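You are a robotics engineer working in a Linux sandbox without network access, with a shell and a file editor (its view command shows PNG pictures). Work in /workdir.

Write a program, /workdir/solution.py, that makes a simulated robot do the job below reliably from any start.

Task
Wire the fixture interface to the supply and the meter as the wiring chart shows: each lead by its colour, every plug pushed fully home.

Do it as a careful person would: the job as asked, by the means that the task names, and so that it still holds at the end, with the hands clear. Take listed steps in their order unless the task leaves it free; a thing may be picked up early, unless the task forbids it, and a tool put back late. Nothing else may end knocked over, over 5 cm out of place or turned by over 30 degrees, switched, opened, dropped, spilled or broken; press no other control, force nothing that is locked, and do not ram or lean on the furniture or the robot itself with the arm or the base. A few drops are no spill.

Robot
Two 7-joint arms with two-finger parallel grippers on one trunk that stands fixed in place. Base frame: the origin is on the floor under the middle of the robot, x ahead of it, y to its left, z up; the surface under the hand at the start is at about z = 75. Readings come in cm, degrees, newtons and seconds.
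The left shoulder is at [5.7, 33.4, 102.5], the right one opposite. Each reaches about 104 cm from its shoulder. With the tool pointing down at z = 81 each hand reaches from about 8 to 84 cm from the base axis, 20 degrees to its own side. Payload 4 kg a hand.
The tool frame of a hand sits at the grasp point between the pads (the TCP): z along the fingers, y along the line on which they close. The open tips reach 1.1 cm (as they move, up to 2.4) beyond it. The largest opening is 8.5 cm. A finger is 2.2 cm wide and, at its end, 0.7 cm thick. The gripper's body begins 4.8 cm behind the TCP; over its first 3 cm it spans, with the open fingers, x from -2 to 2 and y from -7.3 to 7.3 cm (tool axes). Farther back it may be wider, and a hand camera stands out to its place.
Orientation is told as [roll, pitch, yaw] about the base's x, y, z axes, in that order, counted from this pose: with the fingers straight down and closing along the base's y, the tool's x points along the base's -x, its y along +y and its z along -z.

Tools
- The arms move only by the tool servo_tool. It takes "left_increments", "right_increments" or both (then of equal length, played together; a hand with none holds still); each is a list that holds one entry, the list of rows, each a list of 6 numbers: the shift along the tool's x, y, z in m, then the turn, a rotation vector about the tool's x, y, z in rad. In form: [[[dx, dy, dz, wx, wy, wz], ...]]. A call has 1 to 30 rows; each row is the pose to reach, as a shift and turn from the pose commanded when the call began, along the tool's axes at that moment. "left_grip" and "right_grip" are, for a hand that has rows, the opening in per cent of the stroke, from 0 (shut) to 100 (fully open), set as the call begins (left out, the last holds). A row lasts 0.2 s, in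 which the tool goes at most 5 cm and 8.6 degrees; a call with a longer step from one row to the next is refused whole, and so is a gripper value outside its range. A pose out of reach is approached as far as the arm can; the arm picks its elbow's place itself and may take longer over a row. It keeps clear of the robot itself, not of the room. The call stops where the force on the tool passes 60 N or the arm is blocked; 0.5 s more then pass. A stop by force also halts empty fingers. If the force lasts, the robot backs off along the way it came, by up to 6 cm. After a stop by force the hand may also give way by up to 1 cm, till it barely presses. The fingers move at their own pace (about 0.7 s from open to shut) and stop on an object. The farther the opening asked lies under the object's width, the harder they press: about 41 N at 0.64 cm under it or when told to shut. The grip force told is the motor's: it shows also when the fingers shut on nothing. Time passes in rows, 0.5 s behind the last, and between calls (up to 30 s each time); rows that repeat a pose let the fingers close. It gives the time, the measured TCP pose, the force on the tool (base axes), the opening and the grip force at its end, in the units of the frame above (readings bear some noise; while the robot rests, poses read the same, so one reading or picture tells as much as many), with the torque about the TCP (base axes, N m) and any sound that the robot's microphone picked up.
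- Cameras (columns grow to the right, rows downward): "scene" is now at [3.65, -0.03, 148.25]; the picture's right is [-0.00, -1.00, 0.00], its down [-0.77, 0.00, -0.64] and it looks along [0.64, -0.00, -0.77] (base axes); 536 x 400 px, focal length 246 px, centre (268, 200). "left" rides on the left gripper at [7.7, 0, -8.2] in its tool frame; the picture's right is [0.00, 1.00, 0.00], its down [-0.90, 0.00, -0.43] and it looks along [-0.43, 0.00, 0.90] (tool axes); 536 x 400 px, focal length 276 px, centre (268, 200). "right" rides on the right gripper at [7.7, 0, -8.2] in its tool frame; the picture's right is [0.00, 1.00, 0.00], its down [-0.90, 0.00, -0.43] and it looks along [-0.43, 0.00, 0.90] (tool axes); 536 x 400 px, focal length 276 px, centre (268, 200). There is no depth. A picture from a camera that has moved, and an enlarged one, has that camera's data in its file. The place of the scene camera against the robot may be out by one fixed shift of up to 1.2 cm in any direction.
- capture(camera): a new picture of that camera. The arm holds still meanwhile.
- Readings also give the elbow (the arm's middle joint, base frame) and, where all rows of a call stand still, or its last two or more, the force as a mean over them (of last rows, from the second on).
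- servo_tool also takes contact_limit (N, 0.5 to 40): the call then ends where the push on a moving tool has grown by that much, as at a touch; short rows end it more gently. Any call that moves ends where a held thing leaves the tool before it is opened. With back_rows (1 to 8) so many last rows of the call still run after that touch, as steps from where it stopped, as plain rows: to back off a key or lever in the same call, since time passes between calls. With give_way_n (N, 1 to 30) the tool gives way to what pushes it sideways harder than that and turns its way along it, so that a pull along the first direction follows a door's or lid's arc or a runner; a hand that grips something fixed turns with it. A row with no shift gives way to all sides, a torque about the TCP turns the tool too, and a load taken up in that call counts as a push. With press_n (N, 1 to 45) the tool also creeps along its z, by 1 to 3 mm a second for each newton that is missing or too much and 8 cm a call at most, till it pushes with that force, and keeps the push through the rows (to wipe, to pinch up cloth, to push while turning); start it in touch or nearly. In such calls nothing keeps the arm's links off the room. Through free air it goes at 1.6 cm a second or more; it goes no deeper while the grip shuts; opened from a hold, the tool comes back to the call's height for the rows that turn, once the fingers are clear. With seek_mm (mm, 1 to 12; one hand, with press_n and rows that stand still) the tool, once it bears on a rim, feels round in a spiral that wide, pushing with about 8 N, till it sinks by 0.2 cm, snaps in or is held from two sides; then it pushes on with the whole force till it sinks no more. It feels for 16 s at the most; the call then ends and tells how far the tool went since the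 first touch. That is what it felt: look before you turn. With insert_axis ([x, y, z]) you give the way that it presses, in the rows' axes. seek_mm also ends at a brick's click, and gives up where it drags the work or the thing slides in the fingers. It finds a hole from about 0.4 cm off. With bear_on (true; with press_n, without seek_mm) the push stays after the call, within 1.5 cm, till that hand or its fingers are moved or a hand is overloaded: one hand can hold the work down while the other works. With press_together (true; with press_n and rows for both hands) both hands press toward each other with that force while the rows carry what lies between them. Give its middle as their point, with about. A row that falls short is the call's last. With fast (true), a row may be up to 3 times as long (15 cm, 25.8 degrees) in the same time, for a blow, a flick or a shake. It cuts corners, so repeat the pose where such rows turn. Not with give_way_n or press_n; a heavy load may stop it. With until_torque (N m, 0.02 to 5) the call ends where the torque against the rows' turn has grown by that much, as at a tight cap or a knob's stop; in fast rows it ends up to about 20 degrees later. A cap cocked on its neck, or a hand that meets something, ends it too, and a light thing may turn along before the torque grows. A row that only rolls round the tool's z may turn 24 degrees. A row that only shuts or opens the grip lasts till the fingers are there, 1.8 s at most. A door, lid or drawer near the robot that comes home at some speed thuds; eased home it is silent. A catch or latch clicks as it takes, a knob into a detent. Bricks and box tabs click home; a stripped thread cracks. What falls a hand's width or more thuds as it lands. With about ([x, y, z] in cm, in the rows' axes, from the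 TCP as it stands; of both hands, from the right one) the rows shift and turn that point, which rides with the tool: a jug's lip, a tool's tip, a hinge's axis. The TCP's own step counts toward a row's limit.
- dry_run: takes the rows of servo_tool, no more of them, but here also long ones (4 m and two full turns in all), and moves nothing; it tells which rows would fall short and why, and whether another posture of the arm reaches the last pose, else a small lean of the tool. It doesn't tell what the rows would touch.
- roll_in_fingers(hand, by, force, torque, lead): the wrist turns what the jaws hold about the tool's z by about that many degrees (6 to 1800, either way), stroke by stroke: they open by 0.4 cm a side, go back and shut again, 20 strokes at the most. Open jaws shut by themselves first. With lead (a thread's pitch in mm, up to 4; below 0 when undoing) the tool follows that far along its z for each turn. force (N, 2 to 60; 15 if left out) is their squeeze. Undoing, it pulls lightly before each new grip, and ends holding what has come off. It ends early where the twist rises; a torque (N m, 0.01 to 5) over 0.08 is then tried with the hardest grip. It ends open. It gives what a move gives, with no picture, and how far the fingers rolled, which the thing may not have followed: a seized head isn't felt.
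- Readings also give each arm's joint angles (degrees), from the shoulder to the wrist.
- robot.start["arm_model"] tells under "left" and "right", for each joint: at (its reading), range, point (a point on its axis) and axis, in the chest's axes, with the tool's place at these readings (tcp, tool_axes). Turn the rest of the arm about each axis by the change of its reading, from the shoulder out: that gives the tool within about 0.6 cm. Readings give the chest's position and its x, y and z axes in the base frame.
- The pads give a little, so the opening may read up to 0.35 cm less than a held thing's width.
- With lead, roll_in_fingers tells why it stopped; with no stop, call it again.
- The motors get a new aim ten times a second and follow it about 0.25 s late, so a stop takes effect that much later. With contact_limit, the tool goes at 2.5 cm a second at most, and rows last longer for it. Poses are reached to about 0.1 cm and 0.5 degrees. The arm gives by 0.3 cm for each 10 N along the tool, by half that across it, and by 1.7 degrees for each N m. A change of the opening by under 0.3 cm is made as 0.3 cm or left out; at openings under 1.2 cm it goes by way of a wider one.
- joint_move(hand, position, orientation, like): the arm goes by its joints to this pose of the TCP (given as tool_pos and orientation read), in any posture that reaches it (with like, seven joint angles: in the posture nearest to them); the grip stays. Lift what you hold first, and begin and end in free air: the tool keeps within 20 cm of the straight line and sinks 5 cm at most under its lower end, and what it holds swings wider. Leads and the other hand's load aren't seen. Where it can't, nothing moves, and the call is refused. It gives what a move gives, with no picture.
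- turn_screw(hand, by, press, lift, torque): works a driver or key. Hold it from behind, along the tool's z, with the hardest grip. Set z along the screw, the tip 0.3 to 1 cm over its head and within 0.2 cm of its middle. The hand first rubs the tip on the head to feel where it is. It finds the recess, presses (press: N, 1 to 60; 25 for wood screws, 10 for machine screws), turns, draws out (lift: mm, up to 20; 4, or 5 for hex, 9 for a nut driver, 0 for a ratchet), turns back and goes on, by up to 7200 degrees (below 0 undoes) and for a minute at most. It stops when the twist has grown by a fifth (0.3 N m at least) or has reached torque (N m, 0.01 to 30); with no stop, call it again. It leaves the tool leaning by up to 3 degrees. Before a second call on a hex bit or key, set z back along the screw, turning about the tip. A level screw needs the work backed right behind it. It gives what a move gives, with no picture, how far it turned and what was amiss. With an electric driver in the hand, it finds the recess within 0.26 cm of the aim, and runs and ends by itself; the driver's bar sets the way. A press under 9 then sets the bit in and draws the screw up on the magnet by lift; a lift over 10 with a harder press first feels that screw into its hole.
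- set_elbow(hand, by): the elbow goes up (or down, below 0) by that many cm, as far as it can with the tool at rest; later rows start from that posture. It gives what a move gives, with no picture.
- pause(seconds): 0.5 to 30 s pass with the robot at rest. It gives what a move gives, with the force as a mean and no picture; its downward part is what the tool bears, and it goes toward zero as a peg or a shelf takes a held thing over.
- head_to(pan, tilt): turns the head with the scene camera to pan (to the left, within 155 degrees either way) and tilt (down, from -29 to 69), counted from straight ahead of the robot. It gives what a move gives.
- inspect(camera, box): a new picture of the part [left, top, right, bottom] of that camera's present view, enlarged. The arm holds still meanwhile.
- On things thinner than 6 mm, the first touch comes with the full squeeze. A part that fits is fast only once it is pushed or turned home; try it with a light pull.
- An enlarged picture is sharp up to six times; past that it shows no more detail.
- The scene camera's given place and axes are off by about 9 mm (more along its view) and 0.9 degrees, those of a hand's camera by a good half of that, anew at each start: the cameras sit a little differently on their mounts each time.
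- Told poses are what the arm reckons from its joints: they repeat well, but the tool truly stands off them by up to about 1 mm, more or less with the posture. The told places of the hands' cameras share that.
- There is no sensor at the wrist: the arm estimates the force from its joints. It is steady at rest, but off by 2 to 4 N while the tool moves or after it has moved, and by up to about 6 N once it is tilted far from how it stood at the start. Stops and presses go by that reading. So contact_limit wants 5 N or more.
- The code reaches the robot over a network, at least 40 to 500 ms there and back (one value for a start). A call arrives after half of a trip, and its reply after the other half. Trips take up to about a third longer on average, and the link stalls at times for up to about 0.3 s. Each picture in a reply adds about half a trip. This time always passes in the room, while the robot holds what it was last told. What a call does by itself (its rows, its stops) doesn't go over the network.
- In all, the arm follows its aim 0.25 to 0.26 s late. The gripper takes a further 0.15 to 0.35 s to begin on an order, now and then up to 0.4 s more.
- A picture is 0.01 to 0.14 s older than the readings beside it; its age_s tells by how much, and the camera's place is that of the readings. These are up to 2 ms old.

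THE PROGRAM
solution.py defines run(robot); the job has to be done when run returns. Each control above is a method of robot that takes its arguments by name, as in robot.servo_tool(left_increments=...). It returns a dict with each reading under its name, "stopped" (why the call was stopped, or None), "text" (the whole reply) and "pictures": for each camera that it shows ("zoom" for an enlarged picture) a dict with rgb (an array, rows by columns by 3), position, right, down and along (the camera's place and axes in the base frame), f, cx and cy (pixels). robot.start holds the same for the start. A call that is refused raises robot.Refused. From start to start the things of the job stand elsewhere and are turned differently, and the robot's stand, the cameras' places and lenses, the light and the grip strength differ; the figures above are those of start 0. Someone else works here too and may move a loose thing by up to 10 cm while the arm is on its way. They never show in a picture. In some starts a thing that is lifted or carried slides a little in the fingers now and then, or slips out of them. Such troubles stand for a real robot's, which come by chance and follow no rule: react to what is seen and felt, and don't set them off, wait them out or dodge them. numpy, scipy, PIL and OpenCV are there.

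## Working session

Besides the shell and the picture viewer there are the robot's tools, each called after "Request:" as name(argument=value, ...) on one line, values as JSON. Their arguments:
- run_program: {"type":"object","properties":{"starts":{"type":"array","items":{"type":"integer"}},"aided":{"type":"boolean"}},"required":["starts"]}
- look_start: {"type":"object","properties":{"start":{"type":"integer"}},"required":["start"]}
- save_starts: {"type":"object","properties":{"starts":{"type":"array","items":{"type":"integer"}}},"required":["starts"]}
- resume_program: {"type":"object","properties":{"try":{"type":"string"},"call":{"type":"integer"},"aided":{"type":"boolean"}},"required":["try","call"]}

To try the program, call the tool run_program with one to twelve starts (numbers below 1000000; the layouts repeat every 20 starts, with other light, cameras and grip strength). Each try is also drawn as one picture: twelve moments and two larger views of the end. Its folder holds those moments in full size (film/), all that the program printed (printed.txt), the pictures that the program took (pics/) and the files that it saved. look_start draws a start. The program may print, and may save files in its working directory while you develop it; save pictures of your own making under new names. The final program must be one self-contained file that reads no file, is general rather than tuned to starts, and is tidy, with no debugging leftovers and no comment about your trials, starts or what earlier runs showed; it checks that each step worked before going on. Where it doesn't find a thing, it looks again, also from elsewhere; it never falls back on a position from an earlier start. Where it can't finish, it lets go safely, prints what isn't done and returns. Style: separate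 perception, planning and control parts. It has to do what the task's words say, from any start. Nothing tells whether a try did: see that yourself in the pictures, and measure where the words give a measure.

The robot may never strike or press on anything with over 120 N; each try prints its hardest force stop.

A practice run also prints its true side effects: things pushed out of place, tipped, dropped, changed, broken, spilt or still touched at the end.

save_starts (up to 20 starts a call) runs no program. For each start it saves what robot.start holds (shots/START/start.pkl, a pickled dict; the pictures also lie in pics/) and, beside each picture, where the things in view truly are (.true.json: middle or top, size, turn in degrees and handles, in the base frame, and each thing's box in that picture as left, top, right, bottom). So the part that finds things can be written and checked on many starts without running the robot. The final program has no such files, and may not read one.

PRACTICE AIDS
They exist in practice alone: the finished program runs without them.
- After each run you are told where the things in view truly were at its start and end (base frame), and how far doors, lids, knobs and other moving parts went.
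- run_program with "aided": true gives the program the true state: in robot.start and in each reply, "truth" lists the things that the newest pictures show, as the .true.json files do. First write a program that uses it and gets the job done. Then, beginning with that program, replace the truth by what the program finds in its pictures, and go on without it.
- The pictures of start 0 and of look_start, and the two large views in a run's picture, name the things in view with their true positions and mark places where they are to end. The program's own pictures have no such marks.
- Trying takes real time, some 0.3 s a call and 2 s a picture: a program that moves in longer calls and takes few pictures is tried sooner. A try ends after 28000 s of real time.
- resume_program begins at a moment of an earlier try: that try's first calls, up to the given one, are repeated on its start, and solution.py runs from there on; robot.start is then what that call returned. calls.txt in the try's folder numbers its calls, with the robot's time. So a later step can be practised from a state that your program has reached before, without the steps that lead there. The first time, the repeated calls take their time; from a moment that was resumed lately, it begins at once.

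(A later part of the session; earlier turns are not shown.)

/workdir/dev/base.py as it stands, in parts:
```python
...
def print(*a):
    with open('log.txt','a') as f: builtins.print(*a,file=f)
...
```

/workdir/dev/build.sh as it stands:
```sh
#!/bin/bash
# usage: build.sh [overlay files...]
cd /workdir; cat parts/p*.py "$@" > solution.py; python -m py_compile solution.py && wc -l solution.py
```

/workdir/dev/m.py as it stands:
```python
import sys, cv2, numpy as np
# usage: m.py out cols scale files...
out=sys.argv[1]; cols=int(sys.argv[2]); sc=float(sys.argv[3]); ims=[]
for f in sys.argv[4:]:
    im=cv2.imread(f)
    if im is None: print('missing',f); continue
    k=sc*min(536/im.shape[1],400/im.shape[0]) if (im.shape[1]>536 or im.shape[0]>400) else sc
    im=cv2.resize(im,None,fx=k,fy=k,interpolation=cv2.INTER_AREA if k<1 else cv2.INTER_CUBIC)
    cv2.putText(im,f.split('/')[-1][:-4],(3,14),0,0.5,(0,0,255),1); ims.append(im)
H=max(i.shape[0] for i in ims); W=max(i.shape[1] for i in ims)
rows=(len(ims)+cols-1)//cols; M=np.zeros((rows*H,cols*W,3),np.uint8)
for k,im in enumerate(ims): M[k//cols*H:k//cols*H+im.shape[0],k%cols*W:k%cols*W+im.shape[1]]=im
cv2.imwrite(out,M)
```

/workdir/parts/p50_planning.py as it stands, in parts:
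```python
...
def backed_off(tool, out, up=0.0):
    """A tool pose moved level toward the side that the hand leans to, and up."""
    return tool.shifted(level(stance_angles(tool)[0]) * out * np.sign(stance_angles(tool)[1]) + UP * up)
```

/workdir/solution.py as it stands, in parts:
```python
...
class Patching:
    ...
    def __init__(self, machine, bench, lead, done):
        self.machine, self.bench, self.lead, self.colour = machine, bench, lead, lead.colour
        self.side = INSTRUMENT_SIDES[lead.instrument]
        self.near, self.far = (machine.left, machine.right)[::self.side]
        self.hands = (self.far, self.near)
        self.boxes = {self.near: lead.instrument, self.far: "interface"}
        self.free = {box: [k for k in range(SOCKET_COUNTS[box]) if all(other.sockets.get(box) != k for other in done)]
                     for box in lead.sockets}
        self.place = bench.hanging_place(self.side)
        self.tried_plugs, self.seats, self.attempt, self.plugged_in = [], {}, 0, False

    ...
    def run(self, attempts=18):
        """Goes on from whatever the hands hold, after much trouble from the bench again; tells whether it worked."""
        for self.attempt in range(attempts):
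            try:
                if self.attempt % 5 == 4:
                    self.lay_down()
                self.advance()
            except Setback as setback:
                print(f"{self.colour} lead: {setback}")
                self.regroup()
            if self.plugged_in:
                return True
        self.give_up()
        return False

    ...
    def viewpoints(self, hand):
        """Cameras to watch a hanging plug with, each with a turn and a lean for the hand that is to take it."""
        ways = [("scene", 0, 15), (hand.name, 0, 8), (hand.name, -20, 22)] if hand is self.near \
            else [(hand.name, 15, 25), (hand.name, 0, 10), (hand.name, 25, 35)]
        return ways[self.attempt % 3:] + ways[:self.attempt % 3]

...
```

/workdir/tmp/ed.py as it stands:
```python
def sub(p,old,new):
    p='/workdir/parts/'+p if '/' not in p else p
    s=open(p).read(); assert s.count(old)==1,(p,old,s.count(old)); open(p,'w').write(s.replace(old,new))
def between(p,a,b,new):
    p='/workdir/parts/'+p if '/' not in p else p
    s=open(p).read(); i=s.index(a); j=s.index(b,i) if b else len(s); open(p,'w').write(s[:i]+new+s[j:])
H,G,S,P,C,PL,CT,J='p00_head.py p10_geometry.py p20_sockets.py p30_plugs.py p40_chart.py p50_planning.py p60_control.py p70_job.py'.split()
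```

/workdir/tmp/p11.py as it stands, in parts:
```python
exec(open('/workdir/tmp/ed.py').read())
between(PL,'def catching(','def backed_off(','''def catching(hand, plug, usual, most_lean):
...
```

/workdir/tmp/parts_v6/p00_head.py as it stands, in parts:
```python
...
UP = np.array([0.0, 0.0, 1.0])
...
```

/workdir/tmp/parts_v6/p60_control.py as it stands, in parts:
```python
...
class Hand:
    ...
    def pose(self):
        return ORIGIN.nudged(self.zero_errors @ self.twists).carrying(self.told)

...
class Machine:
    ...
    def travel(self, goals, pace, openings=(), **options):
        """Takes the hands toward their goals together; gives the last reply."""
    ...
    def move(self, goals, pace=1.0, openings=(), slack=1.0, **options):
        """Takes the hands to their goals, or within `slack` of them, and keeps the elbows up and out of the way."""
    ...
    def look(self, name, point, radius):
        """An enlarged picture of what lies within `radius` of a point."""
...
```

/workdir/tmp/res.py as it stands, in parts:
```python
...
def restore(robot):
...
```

```bash
cd /workdir && grep -nE "^(14[4-9]|15[0-9]|16[0-2]) " runs/046_start57/log.txt | sed -E 's/(left|right) joints allow[^|]*\|//g; s/ J\[[^]]*\]//g' | cut -c1-520
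```

```text
205:144 servo t 260.4 r230 {'press_n': 24.0, 'seek_mm': 6, 'about': [1.8120290387623097, -0.10550964881640877, 4.241299002653452]} R [48.25,0.74,82.73] [0.6,-40.2,-0.8] F[1.1,-0.3,1.1] w1.27/29  the right tool went since the first touch: [-0.05, -0.03, -0.99] | heard: snap | stopped in row 5 (right hand): it sank and bears again, or is held from two sides; the commanded pose is now the measured one
207:145 servo t 264.4 r237 {'press_n': 24.0, 'seek_mm': 6, 'about': [1.515529738475573, -0.03190879227129145, 4.2231047316693315]} L [60.56,-3.87,82.58] [0.4,-38.5,-92.3] F[0.3,-2.7,-0.4] w1.27/29  the left tool went since the first touch: [-0.02, 0.03, -0.97] | heard: snap | stopped in row 5 (left hand): it sank and bears again, or is held from two sides; the commanded pose is now the measured one
208:146 servo t 266.1 r239 {'right_grip': 27.1, 'left_grip': 27.1} L [60.56,-3.87,82.58] [0.4,-38.5,-92.3] F[0.1,-2.2,-1.0] w2.28/0 R [48.25,0.74,82.73] [0.7,-40.2,-0.9] F[0.6,-0.8,1.2] w2.28/0  right joints allow a turn about the tool's z of: [360.0, -130.0]
209:147 servo t 269.3 r243 {'contact_limit': 7} L [60.75,1.03,84.02] [0.7,-38.4,-92.3] F[0.1,-3.5,-3.1] w2.28/0 R [43.27,0.75,84.2] [0.6,-40.2,-0.8] F[1.5,0.3,-1.0] w2.28/0  right joints allow a turn about the tool's z of: [110.0, -130.0]
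211:148 PIC 148_black_seeprotrusion_right
215:149 PIC 149_black_seeprotrusion_left
218:150 servo t 271.7 r248 {'contact_limit': 7} L [60.65,1.19,85.08] [1.1,-38.2,-92.1] F[-0.9,-4.7,-3.1] w2.23/0 R [43.01,0.71,85.94] [0.7,-40.2,-0.9] F[0.1,-1.3,-0.4] w2.28/0   stopped in row 3 (left hand): the force on the tool changed by as much as was asked; the commanded pose now lies on the row's line, as far along as the tool got
219:151 servo t 273.3 r250 {'contact_limit': 15} L [60.83,-0.14,84.29] [0.3,-38.3,-92.3] F[1.2,-2.8,0.1] w2.28/0 left joints allow a turn about the tool's z of: [320.0, -110.0]
220:152 servo t 277.2 r255 {'contact_limit': 15} L [60.7,-0.4,84.09] [29.6,-25.9,-144.2] F[0.1,-2.8,-0.3] w2.28/0 left joints allow a turn about the tool's z of: [270.0, -160.0]
221:153 servo t 284.6 r260 {'contact_limit': 9} L [60.76,4.11,99.56] [29.6,-25.9,-144.1] F[0.8,-2.9,-2.0] w2.28/0 R [40.26,0.84,99.73] [0.7,-40.2,-0.8] F[1.5,0.1,-3.2] w2.28/0  right joints allow a turn about the tool's z of: [310.0, -100.0]
223:154 servo t 288.6 r262  L [43.97,24.92,109.89] [0.0,0.0,-130.3] F[-0.2,-1.9,0.3] w2.28/0 R [43.82,-38.29,109.8] [-0.2,-0.1,-90.3] F[0.9,-0.1,0.6] w2.28/0  right joints allow a turn about the tool's z of: [330.0, -70.0]
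224:155 servo t 292.7 r264  L [44.02,24.97,109.93] [-0.1,0.0,125.1] F[-0.4,-1.3,-0.3] w2.28/0 R [43.9,-38.17,109.95] [-0.2,-0.1,-90.3] F[-0.1,-1.0,0.0] w2.28/0  right joints allow a turn about the tool's z of: [330.0, -70.0]
225:156 servo t 296.8 r266  L [44.0,24.94,109.93] [0.0,0.1,19.8] F[-0.9,-0.9,-0.1] w2.28/0 R [44.0,-38.04,109.99] [0.3,0.4,-90.3] F[-0.5,-1.6,-1.7] w2.28/0  right joints allow a turn about the tool's z of: [330.0, -70.0]
227:157 PIC 157_white_search_scene
232:158 DRY {'stopped': None, 'every row is in reach': ''} every row is in reach
233:159 servo t 301.4 r269 {'right_grip': 30.6} R [67.68,-39.6,95.54] [0.1,0.1,-67.7] F[-1.5,-1.1,1.2] w2.59/0 right joints allow a turn about the tool's z of: [320.0, -50.0]
234:160 set_e t 302.7 r270 {'hand': 'right', 'by': 2.2} R [67.65,-39.6,95.59] [0.1,0.0,-67.7] F[-0.5,-0.6,0.1] w2.59/0 
235:161 servo t 304.6 r271  R [67.65,-39.67,86.47] [0.2,0.4,-67.3] F[-0.5,-1.0,1.4] w2.59/0 right joints allow a turn about the tool's z of: [330.0, -80.0]
236:162 PIC 162_white_pickup_right
```

```bash
cd /workdir && for r in runs/044_start55 runs/045_start55; do echo $r; grep -E "^[0-9]+ servo" $r/log.txt | sed -E 's/(left|right) joints allow[^|]*\|?//g; s/ J\[[^]]*\]//g' | cut -c1-260 | head -14; done; grep -hE "contact_limit': 7" runs/046*/log.txt | grep -oE "F\[[^]]*\]" | paste -sd' '
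```

```text
runs/044_start55
1 servo t 251.7 r5  R [32.32,15.93,90.49] [0.6,-42.4,-0.5] F[1.1,0.1,-0.1] w2.28/0 
2 servo t 253.7 r8  R [37.77,19.1,95.72] [0.4,-44.6,-17.8] F[0.4,0.7,0.8] w2.28/0 right hand out of reach, approached as far as the arm can: row 7 (row 7: the arm would meet the other arm; short by 0.7 cm and 2.0 degrees) | 
3 servo t 254.5 r9  R [37.76,19.05,95.67] [0.4,-44.7,-17.7] F[0.3,0.3,1.0] w2.28/0 right hand out of reach, approached as far as the arm can: row 1 (row 1: the arm would meet the other arm; short by 0.5 cm and 1.0 degrees) | 
4 servo t 255.7 r11  L [55.85,16.35,84.24] [0.6,-38.3,-97.2] F[-0.5,-2.1,-2.3] w2.23/0 
6 servo t 257.1 r13  L [55.65,16.37,85.7] [1.4,-38.2,-97.3] F[-3.0,-6.6,-12.7] w2.16/0 
8 servo t 258.9 r16  L [55.97,16.8,87.6] [1.6,-38.2,-97.3] F[-0.6,-13.9,-24.7] w2.08/0 
10 servo t 260.6 r19  L [56.13,17.47,90.17] [0.4,-38.5,-97.3] F[-0.2,-12.7,-25.7] w2.08/0 
12 servo t 262.4 r22  L [56.17,18.11,92.15] [0.4,-38.4,-97.4] F[0.4,-10.4,-28.1] w2.08/0 
14 servo t 264.1 r25  L [56.19,18.46,93.94] [0.8,-37.9,-97.1] F[0.8,-5.6,-31.0] w2.04/0 
runs/045_start55
1 servo t 251.7 r5  R [29.28,15.93,89.47] [0.6,-42.4,-0.5] F[1.2,0.1,0.3] w2.28/0 
3 servo t 253.3 r8 {'contact_limit': 7} L [55.76,16.41,84.83] [1.3,-38.2,-97.1] F[-1.5,-2.6,-2.2] w2.23/0  stopped in row 2 (left hand): the force on the tool changed by as much as was asked; the commanded pose now lies on the row's line, as far along as the t
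5 servo t 254.6 r10  L [55.79,15.05,84.35] [-0.6,-38.3,-97.2] F[2.1,1.9,2.0] w2.28/0 
7 servo t 257.6 r14 {'contact_limit': 10} L [55.82,15.05,84.38] [24.3,-31.0,-139.2] F[0.6,0.2,1.2] w2.28/0 
9 servo t 260.9 r17 {'contact_limit': 10} L [55.81,15.05,84.31] [36.2,-12.8,-171.5] F[0.1,1.0,-0.1] w2.28/0 
11 servo t 268.5 r20 {'contact_limit': 7} L [56.16,19.27,100.31] [36.2,-12.8,-171.5] F[1.5,0.9,-0.9] w2.28/0 
F[0.0,-0.3,0.6] F[-0.6,0.2,0.4] F[0.2,-1.4,0.2] F[-1.6,0.5,-0.4] F[-0.5,0.2,1.0] F[-1.8,0.8,0.7] F[-0.3,1.0,-0.7] F[-1.3,0.9,-0.1] F[-0.2,-1.5,-0.8] F[-0.5,1.6,0.4] F[2.3,-1.6,-0.5] F[0.1,0.6,-1.0] F[1.6,-1.9,0.1] F[-1.2,2.1,-1.9] F[0.2,-0.1,-1.0] F[-1.8,2.7,-2.3] F[0.4,1.1,0.3] F[0.4,-0.7,0.7] F[-0.1,1.4,-0.2] F[0.4,-0.5,0.4] F[1.7,0.9,0.2] F[0.3,0.1,0.9] F[0.4,1.0,-0.7] F[1.3,-0.1,0.7] F[0.1,-3.5,-3.1] F[1.5,0.3,-1.0] F[-0.9,-4.7,-3.1] F[0.1,-1.3,-0.4] F[-0.1,-1.3,0.8] F[0.4,0.1,-1.4] F[0.1,-1.3,0.0] F[0.5,0.2,-3.0]
```

```bash
cd /workdir && ls runs/046_start57/film | head -20; python dev/m.py tmp/a.png 3 1 runs/046_start57/14[0-9]*_left.png runs/046_start57/14[0-9]*_right.png runs/046_start57/157*.png; ls runs/046_start57/14*png
```

```text
00_0s.png
01_20s.png
02_47s.png
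03_82s.png
04_111s.png
05_145s.png
06_182s.png
07_232s.png
08_293s.png
09_382s.png
10_477s.png
11_570s.png
runs/046_start57/148_black_seeprotrusion_right.png
runs/046_start57/149_black_seeprotrusion_left.png
```

View /workdir/tmp/a.png

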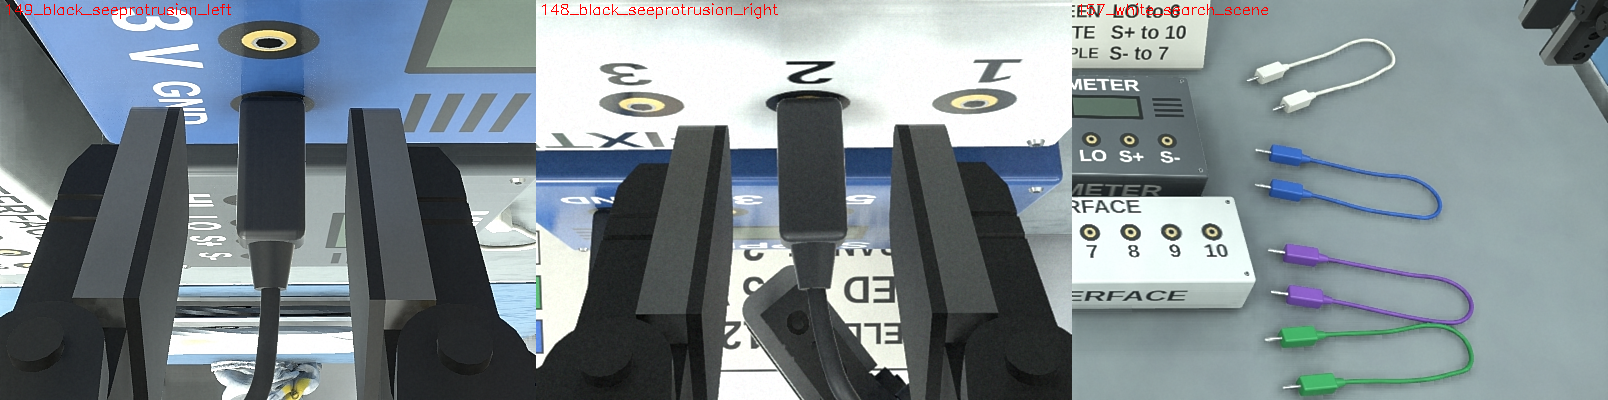

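```bash
cd /workdir && cat dev/mkres.py | head -40; cat dev/e9.py; grep -nE "^ *(14[5-9]|15[0-3])" runs/046_start57/calls.txt | cut -c1-150
```

```text
# mkres.py run call -> tmp/res.py : overlay with restore(robot) -> machine, bench, leads
import sys,glob,pickle,base64,re,os
run,call=sys.argv[1],int(sys.argv[2]); n=int(re.search(r'start(\d+)',run)[1])
s=pickle.load(open(f'/workdir/shots/{n%20}/start.pkl','rb'))
faults,rows=pickle.load(open(run+'/survey.pk','rb'))
P=sorted((int(os.path.basename(f).split('_')[0]),f) for f in glob.glob(run+'/[0-9]*.pkl')+glob.glob(run+'/pics/[0-9]*.pkl'))
f=[f for k,f in P if k<=call][-1] if len(sys.argv)<4 else [f for k,f in P if k==int(sys.argv[3])][0]
holds=pickle.load(open(f,'rb'))['extra']['holds']; print(f,list(holds))
blob=base64.b64encode(pickle.dumps(dict(start={k:s[k] for k in('arm_model','chest position','chest axes')},faults=faults,rows=rows,holds=holds))).decode()
open('/workdir/tmp/res.py','w').write(f'''
import base64
def restore(robot):
    D=pickle.loads(base64.b64decode("{blob}"))
    robot.start=dict(robot.start,**D['start'])
    m=Machine(robot); m.allow_for(D['faults'])
    rows={{k:Row(a,b,c) for k,a,b,c in D['rows']}}
    for h,(a,b) in D['holds'].items(): m.hands[h].hold=Pose(a,b)
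    robot.extra=lambda:dict(mounts=m.faults,holds={{h.name:(h.hold.at,h.hold.axes) for h in m.hands.values() if h.hold}})
    pickle.dump((m.faults,D['rows']),open('survey.pk','wb'))
    W=dict(black=('supply',3,1),orange=('supply',2,4),red=('supply',1,0),yellow=('supply',0,2),blue=('meter',0,7),green=('meter',1,5),white=('meter',2,9),purple=('meter',3,6))
    return m,Bench(rows,chart_frame(rows)),{{c:Lead(c,*w) for c,w in W.items()}}
''')
def dev_run(robot):
    m,b,leads=restore(robot); p=Patching(m,b,leads['black'],[]); L,R=m.left,m.right
    mid=np.array([52,16,88.])
    m.move({R:backed_off(R.pose,9,5)},pace=.5)
    start=L.pose; goal=backed_off(start,3,16)
    m.look('right',mid,9)
    r=m.travel({L:goal},pace=.5,contact_limit=7); log(r['text']); m.look('right',mid,9)
    m.travel({L:backed_off(start,-1.5,0)},pace=.5); m.look('right',mid,9)
    other=p.socket(R); sign=-np.sign(L.pose.to_tool(other)[1]); base=L.pose
    for a in(35,70):
        m.travel({L:base.nudged([0,0,0,0,0,sign*np.radians(a)])},pace=.6,contact_limit=10); m.look('right',mid,9)
    r=m.travel({L:Pose(goal.at,L.pose.axes)},pace=.5,contact_limit=7); m.look('right',mid,9)
145:145 264.4 s servo_tool
146:146 266.1 s servo_tool
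147:147 269.3 s servo_tool
148:148 269.4 s inspect
149:149 269.8 s inspect
150:150 271.7 s servo_tool
151:151 273.3 s servo_tool
152:152 277.2 s servo_tool
153:153 284.6 s servo_tool
```

```bash
cd /workdir && python dev/mkres.py runs/046_start57 149 && cat > dev/e9.py <<'E'
def dev_run(robot):
    m,b,leads=restore(robot); L,R=m.left,m.right
    mid=(L.pose.at+R.pose.at)/2+UP*3
    m.move({R:backed_off(R.pose,9,5)},pace=.5)
    start=L.pose
    m.look('right',mid,11); m.look('scene',mid,11)
    for out,up in((2.5,0.5),(5,1),(5,5),(5,16)):
        r=m.travel({L:backed_off(start,out,up)},pace=.5,contact_limit=7); m.look('right',mid,11); m.look('scene',mid,11)
        if r['stopped']: break
E
dev/build.sh dev/log.py tmp/res.py dev/e9.py dev/trace.py
```

```text
runs/046_start57/149_black_seeprotrusion_left.pkl []
1841 solution.py
```

Request:
resume_program(try="046_start57", call=149)

```text
start 57: the program ran to its end; ended at 276 s after 9 calls; force stops 0; side effects: patch black is still touched; picture: runs/047_start57/film.png
truly, at the start (base frame, cm): yellow patch lead middle [57.8, 26.5, 75.3]; yellow patch plug middle [56.7, 17.6, 75.6], turned -174.0 degrees; yellow patch plug middle [60.8, 18.1, 75.6], turned -174.0 degrees; red patch lead middle [39.6, 20.5, 75.3]; red patch plug middle [37.4, 11.9, 75.6], turned 180.0 degrees; red patch plug middle [41.6, 11.8, 75.6], turned 179.0 degrees; orange patch lead middle [65.1, 24.7, 75.3]; orange patch plug middle [65.7, 15.7, 75.6], turned -163.0 degrees; orange patch plug middle [69.7, 17.0, 75.6], turned -163.0 degrees; black patch lead middle [47.0, 24.9, 75.3]; black patch plug middle [45.3, 16.2, 75.6], turned -178.0 degrees; black patch plug middle [49.5, 16.3, 75.6], turned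 -178.0 degrees; blue patch lead middle [56.9, -44.3, 75.3]; blue patch plug middle [56.9, -35.3, 75.6], turned -14.0 degrees; blue patch plug middle [60.9, -36.4, 75.6], turned -14.0 degrees; green patch lead middle [40.6, -41.4, 75.3]
truly, at the end (base frame, cm): yellow patch lead middle [57.8, 26.5, 75.3]; yellow patch plug middle [56.7, 17.6, 75.6], turned -174.0 degrees; yellow patch plug middle [60.8, 18.1, 75.6], turned -174.0 degrees; red patch lead middle [39.6, 20.5, 75.3]; red patch plug middle [37.4, 11.9, 75.6], turned 180.0 degrees; red patch plug middle [41.6, 11.8, 75.6], turned 179.0 degrees; orange patch lead middle [65.1, 24.7, 75.3]; orange patch plug middle [65.7, 15.7, 75.6], turned -163.0 degrees; orange patch plug middle [69.7, 17.0, 75.6], turned -163.0 degrees; black patch lead middle [55.5, 1.8, 87.3]; black patch plug middle [49.6, 1.0, 81.0], turned 179.0 degrees; black patch plug middle [60.6, -5.1, 80.9], turned -2.0 degrees; blue patch lead middle [56.9, -44.3, 75.3]; blue patch plug middle [56.9, -35.3, 75.6], turned -14.0 degrees; blue patch plug middle [60.9, -36.4, 75.6], turned -14.0 degrees; green patch lead middle [40.6, -41.4, 75.3]
```

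```bash
cd /workdir && grep -E "^[0-9]+ servo" runs/047_start57/log.txt | sed -E 's/(left|right) joints allow[^|]*\|?//g; s/ J\[[^]]*\]//g' | cut -c1-260; python dev/m.py tmp/a.png 3 1 $(ls runs/047_start57/[0-9]*.png)
```

```text
1 servo t 273.0 r4  R [34.31,0.78,89.22] [0.6,-40.2,-0.8] F[1.4,1.2,-1.0] w2.28/0 
4 servo t 275.4 r7 {'contact_limit': 7} L [60.42,2.36,83.94] [1.5,-38.1,-92.3] F[0.3,-5.5,-3.4] w2.23/0  stopped in row 4 (left hand): the force on the tool changed by as much as was asked; the commanded pose now lies on the row's line, as far along as the too
```

View /workdir/tmp/a.png

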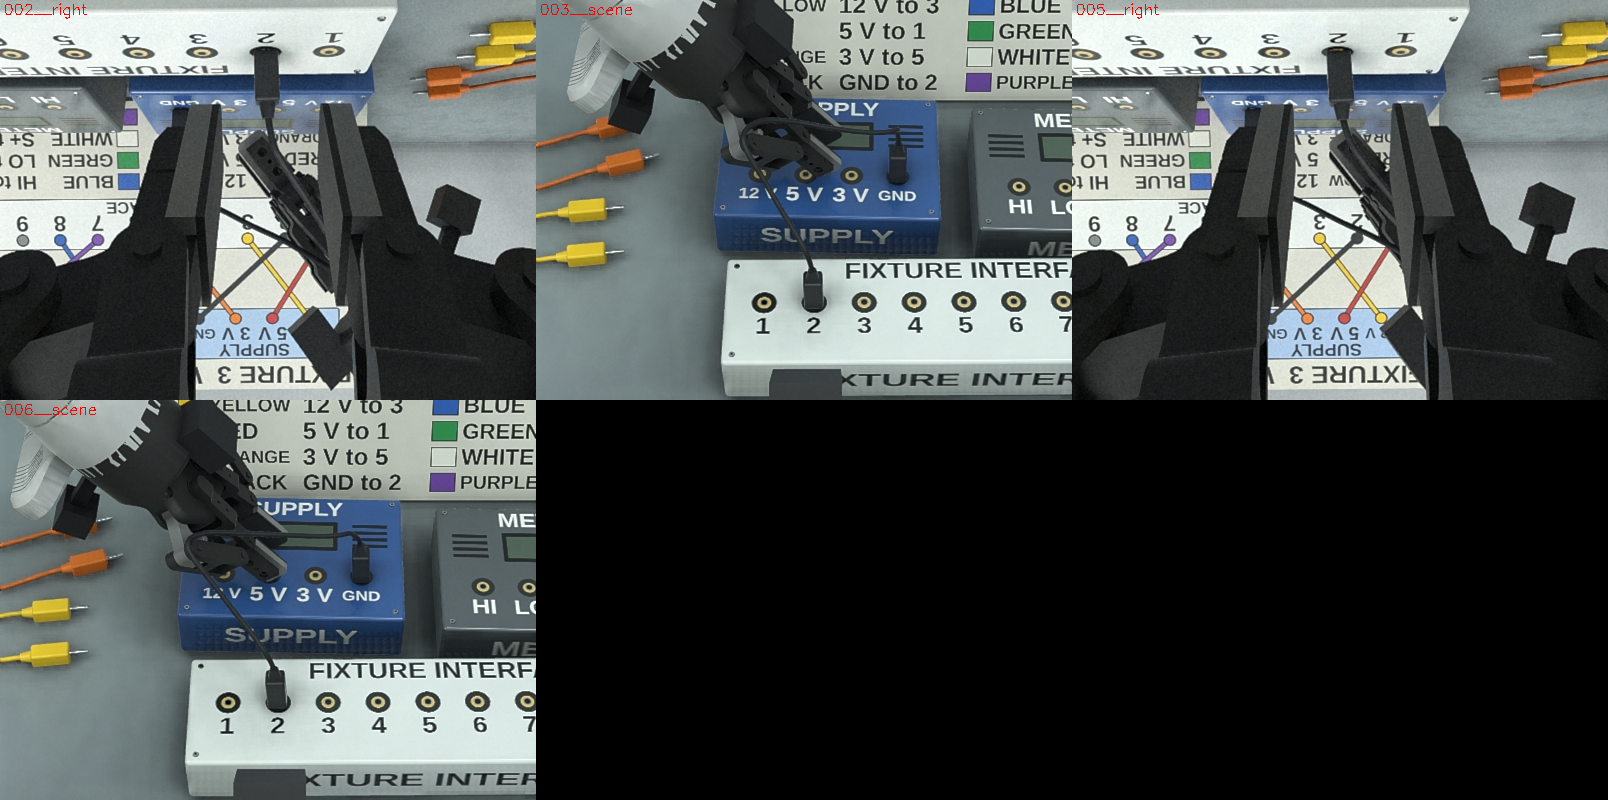

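```bash
cd /workdir && cat > tmp/e1.py <<'E'
exec(open('/workdir/tmp/ed.py').read())
sub(J,'''        return ways[self.attempt % 3:] + ways[:self.attempt % 3]''','''        return ways[self.setbacks % 3:] + ways[:self.setbacks % 3]''')
sub(J,'''        self.tried_plugs, self.seats, self.attempt, self.plugged_in = [], {}, 0, False''','''        self.tried_plugs, self.seats, self.attempt, self.setbacks, self.plugged_in = [], {}, 0, 0, False''')
sub(J,'''                print(f"{self.colour} lead: {setback}")
''','''                print(f"{self.colour} lead: {setback}")
                self.setbacks += 1
''')
E
python tmp/e1.py && dev/build.sh dev/log.py dev/trace.py && cp solution.py tmp/sol_048.py
```

```text
1821 solution.py
```

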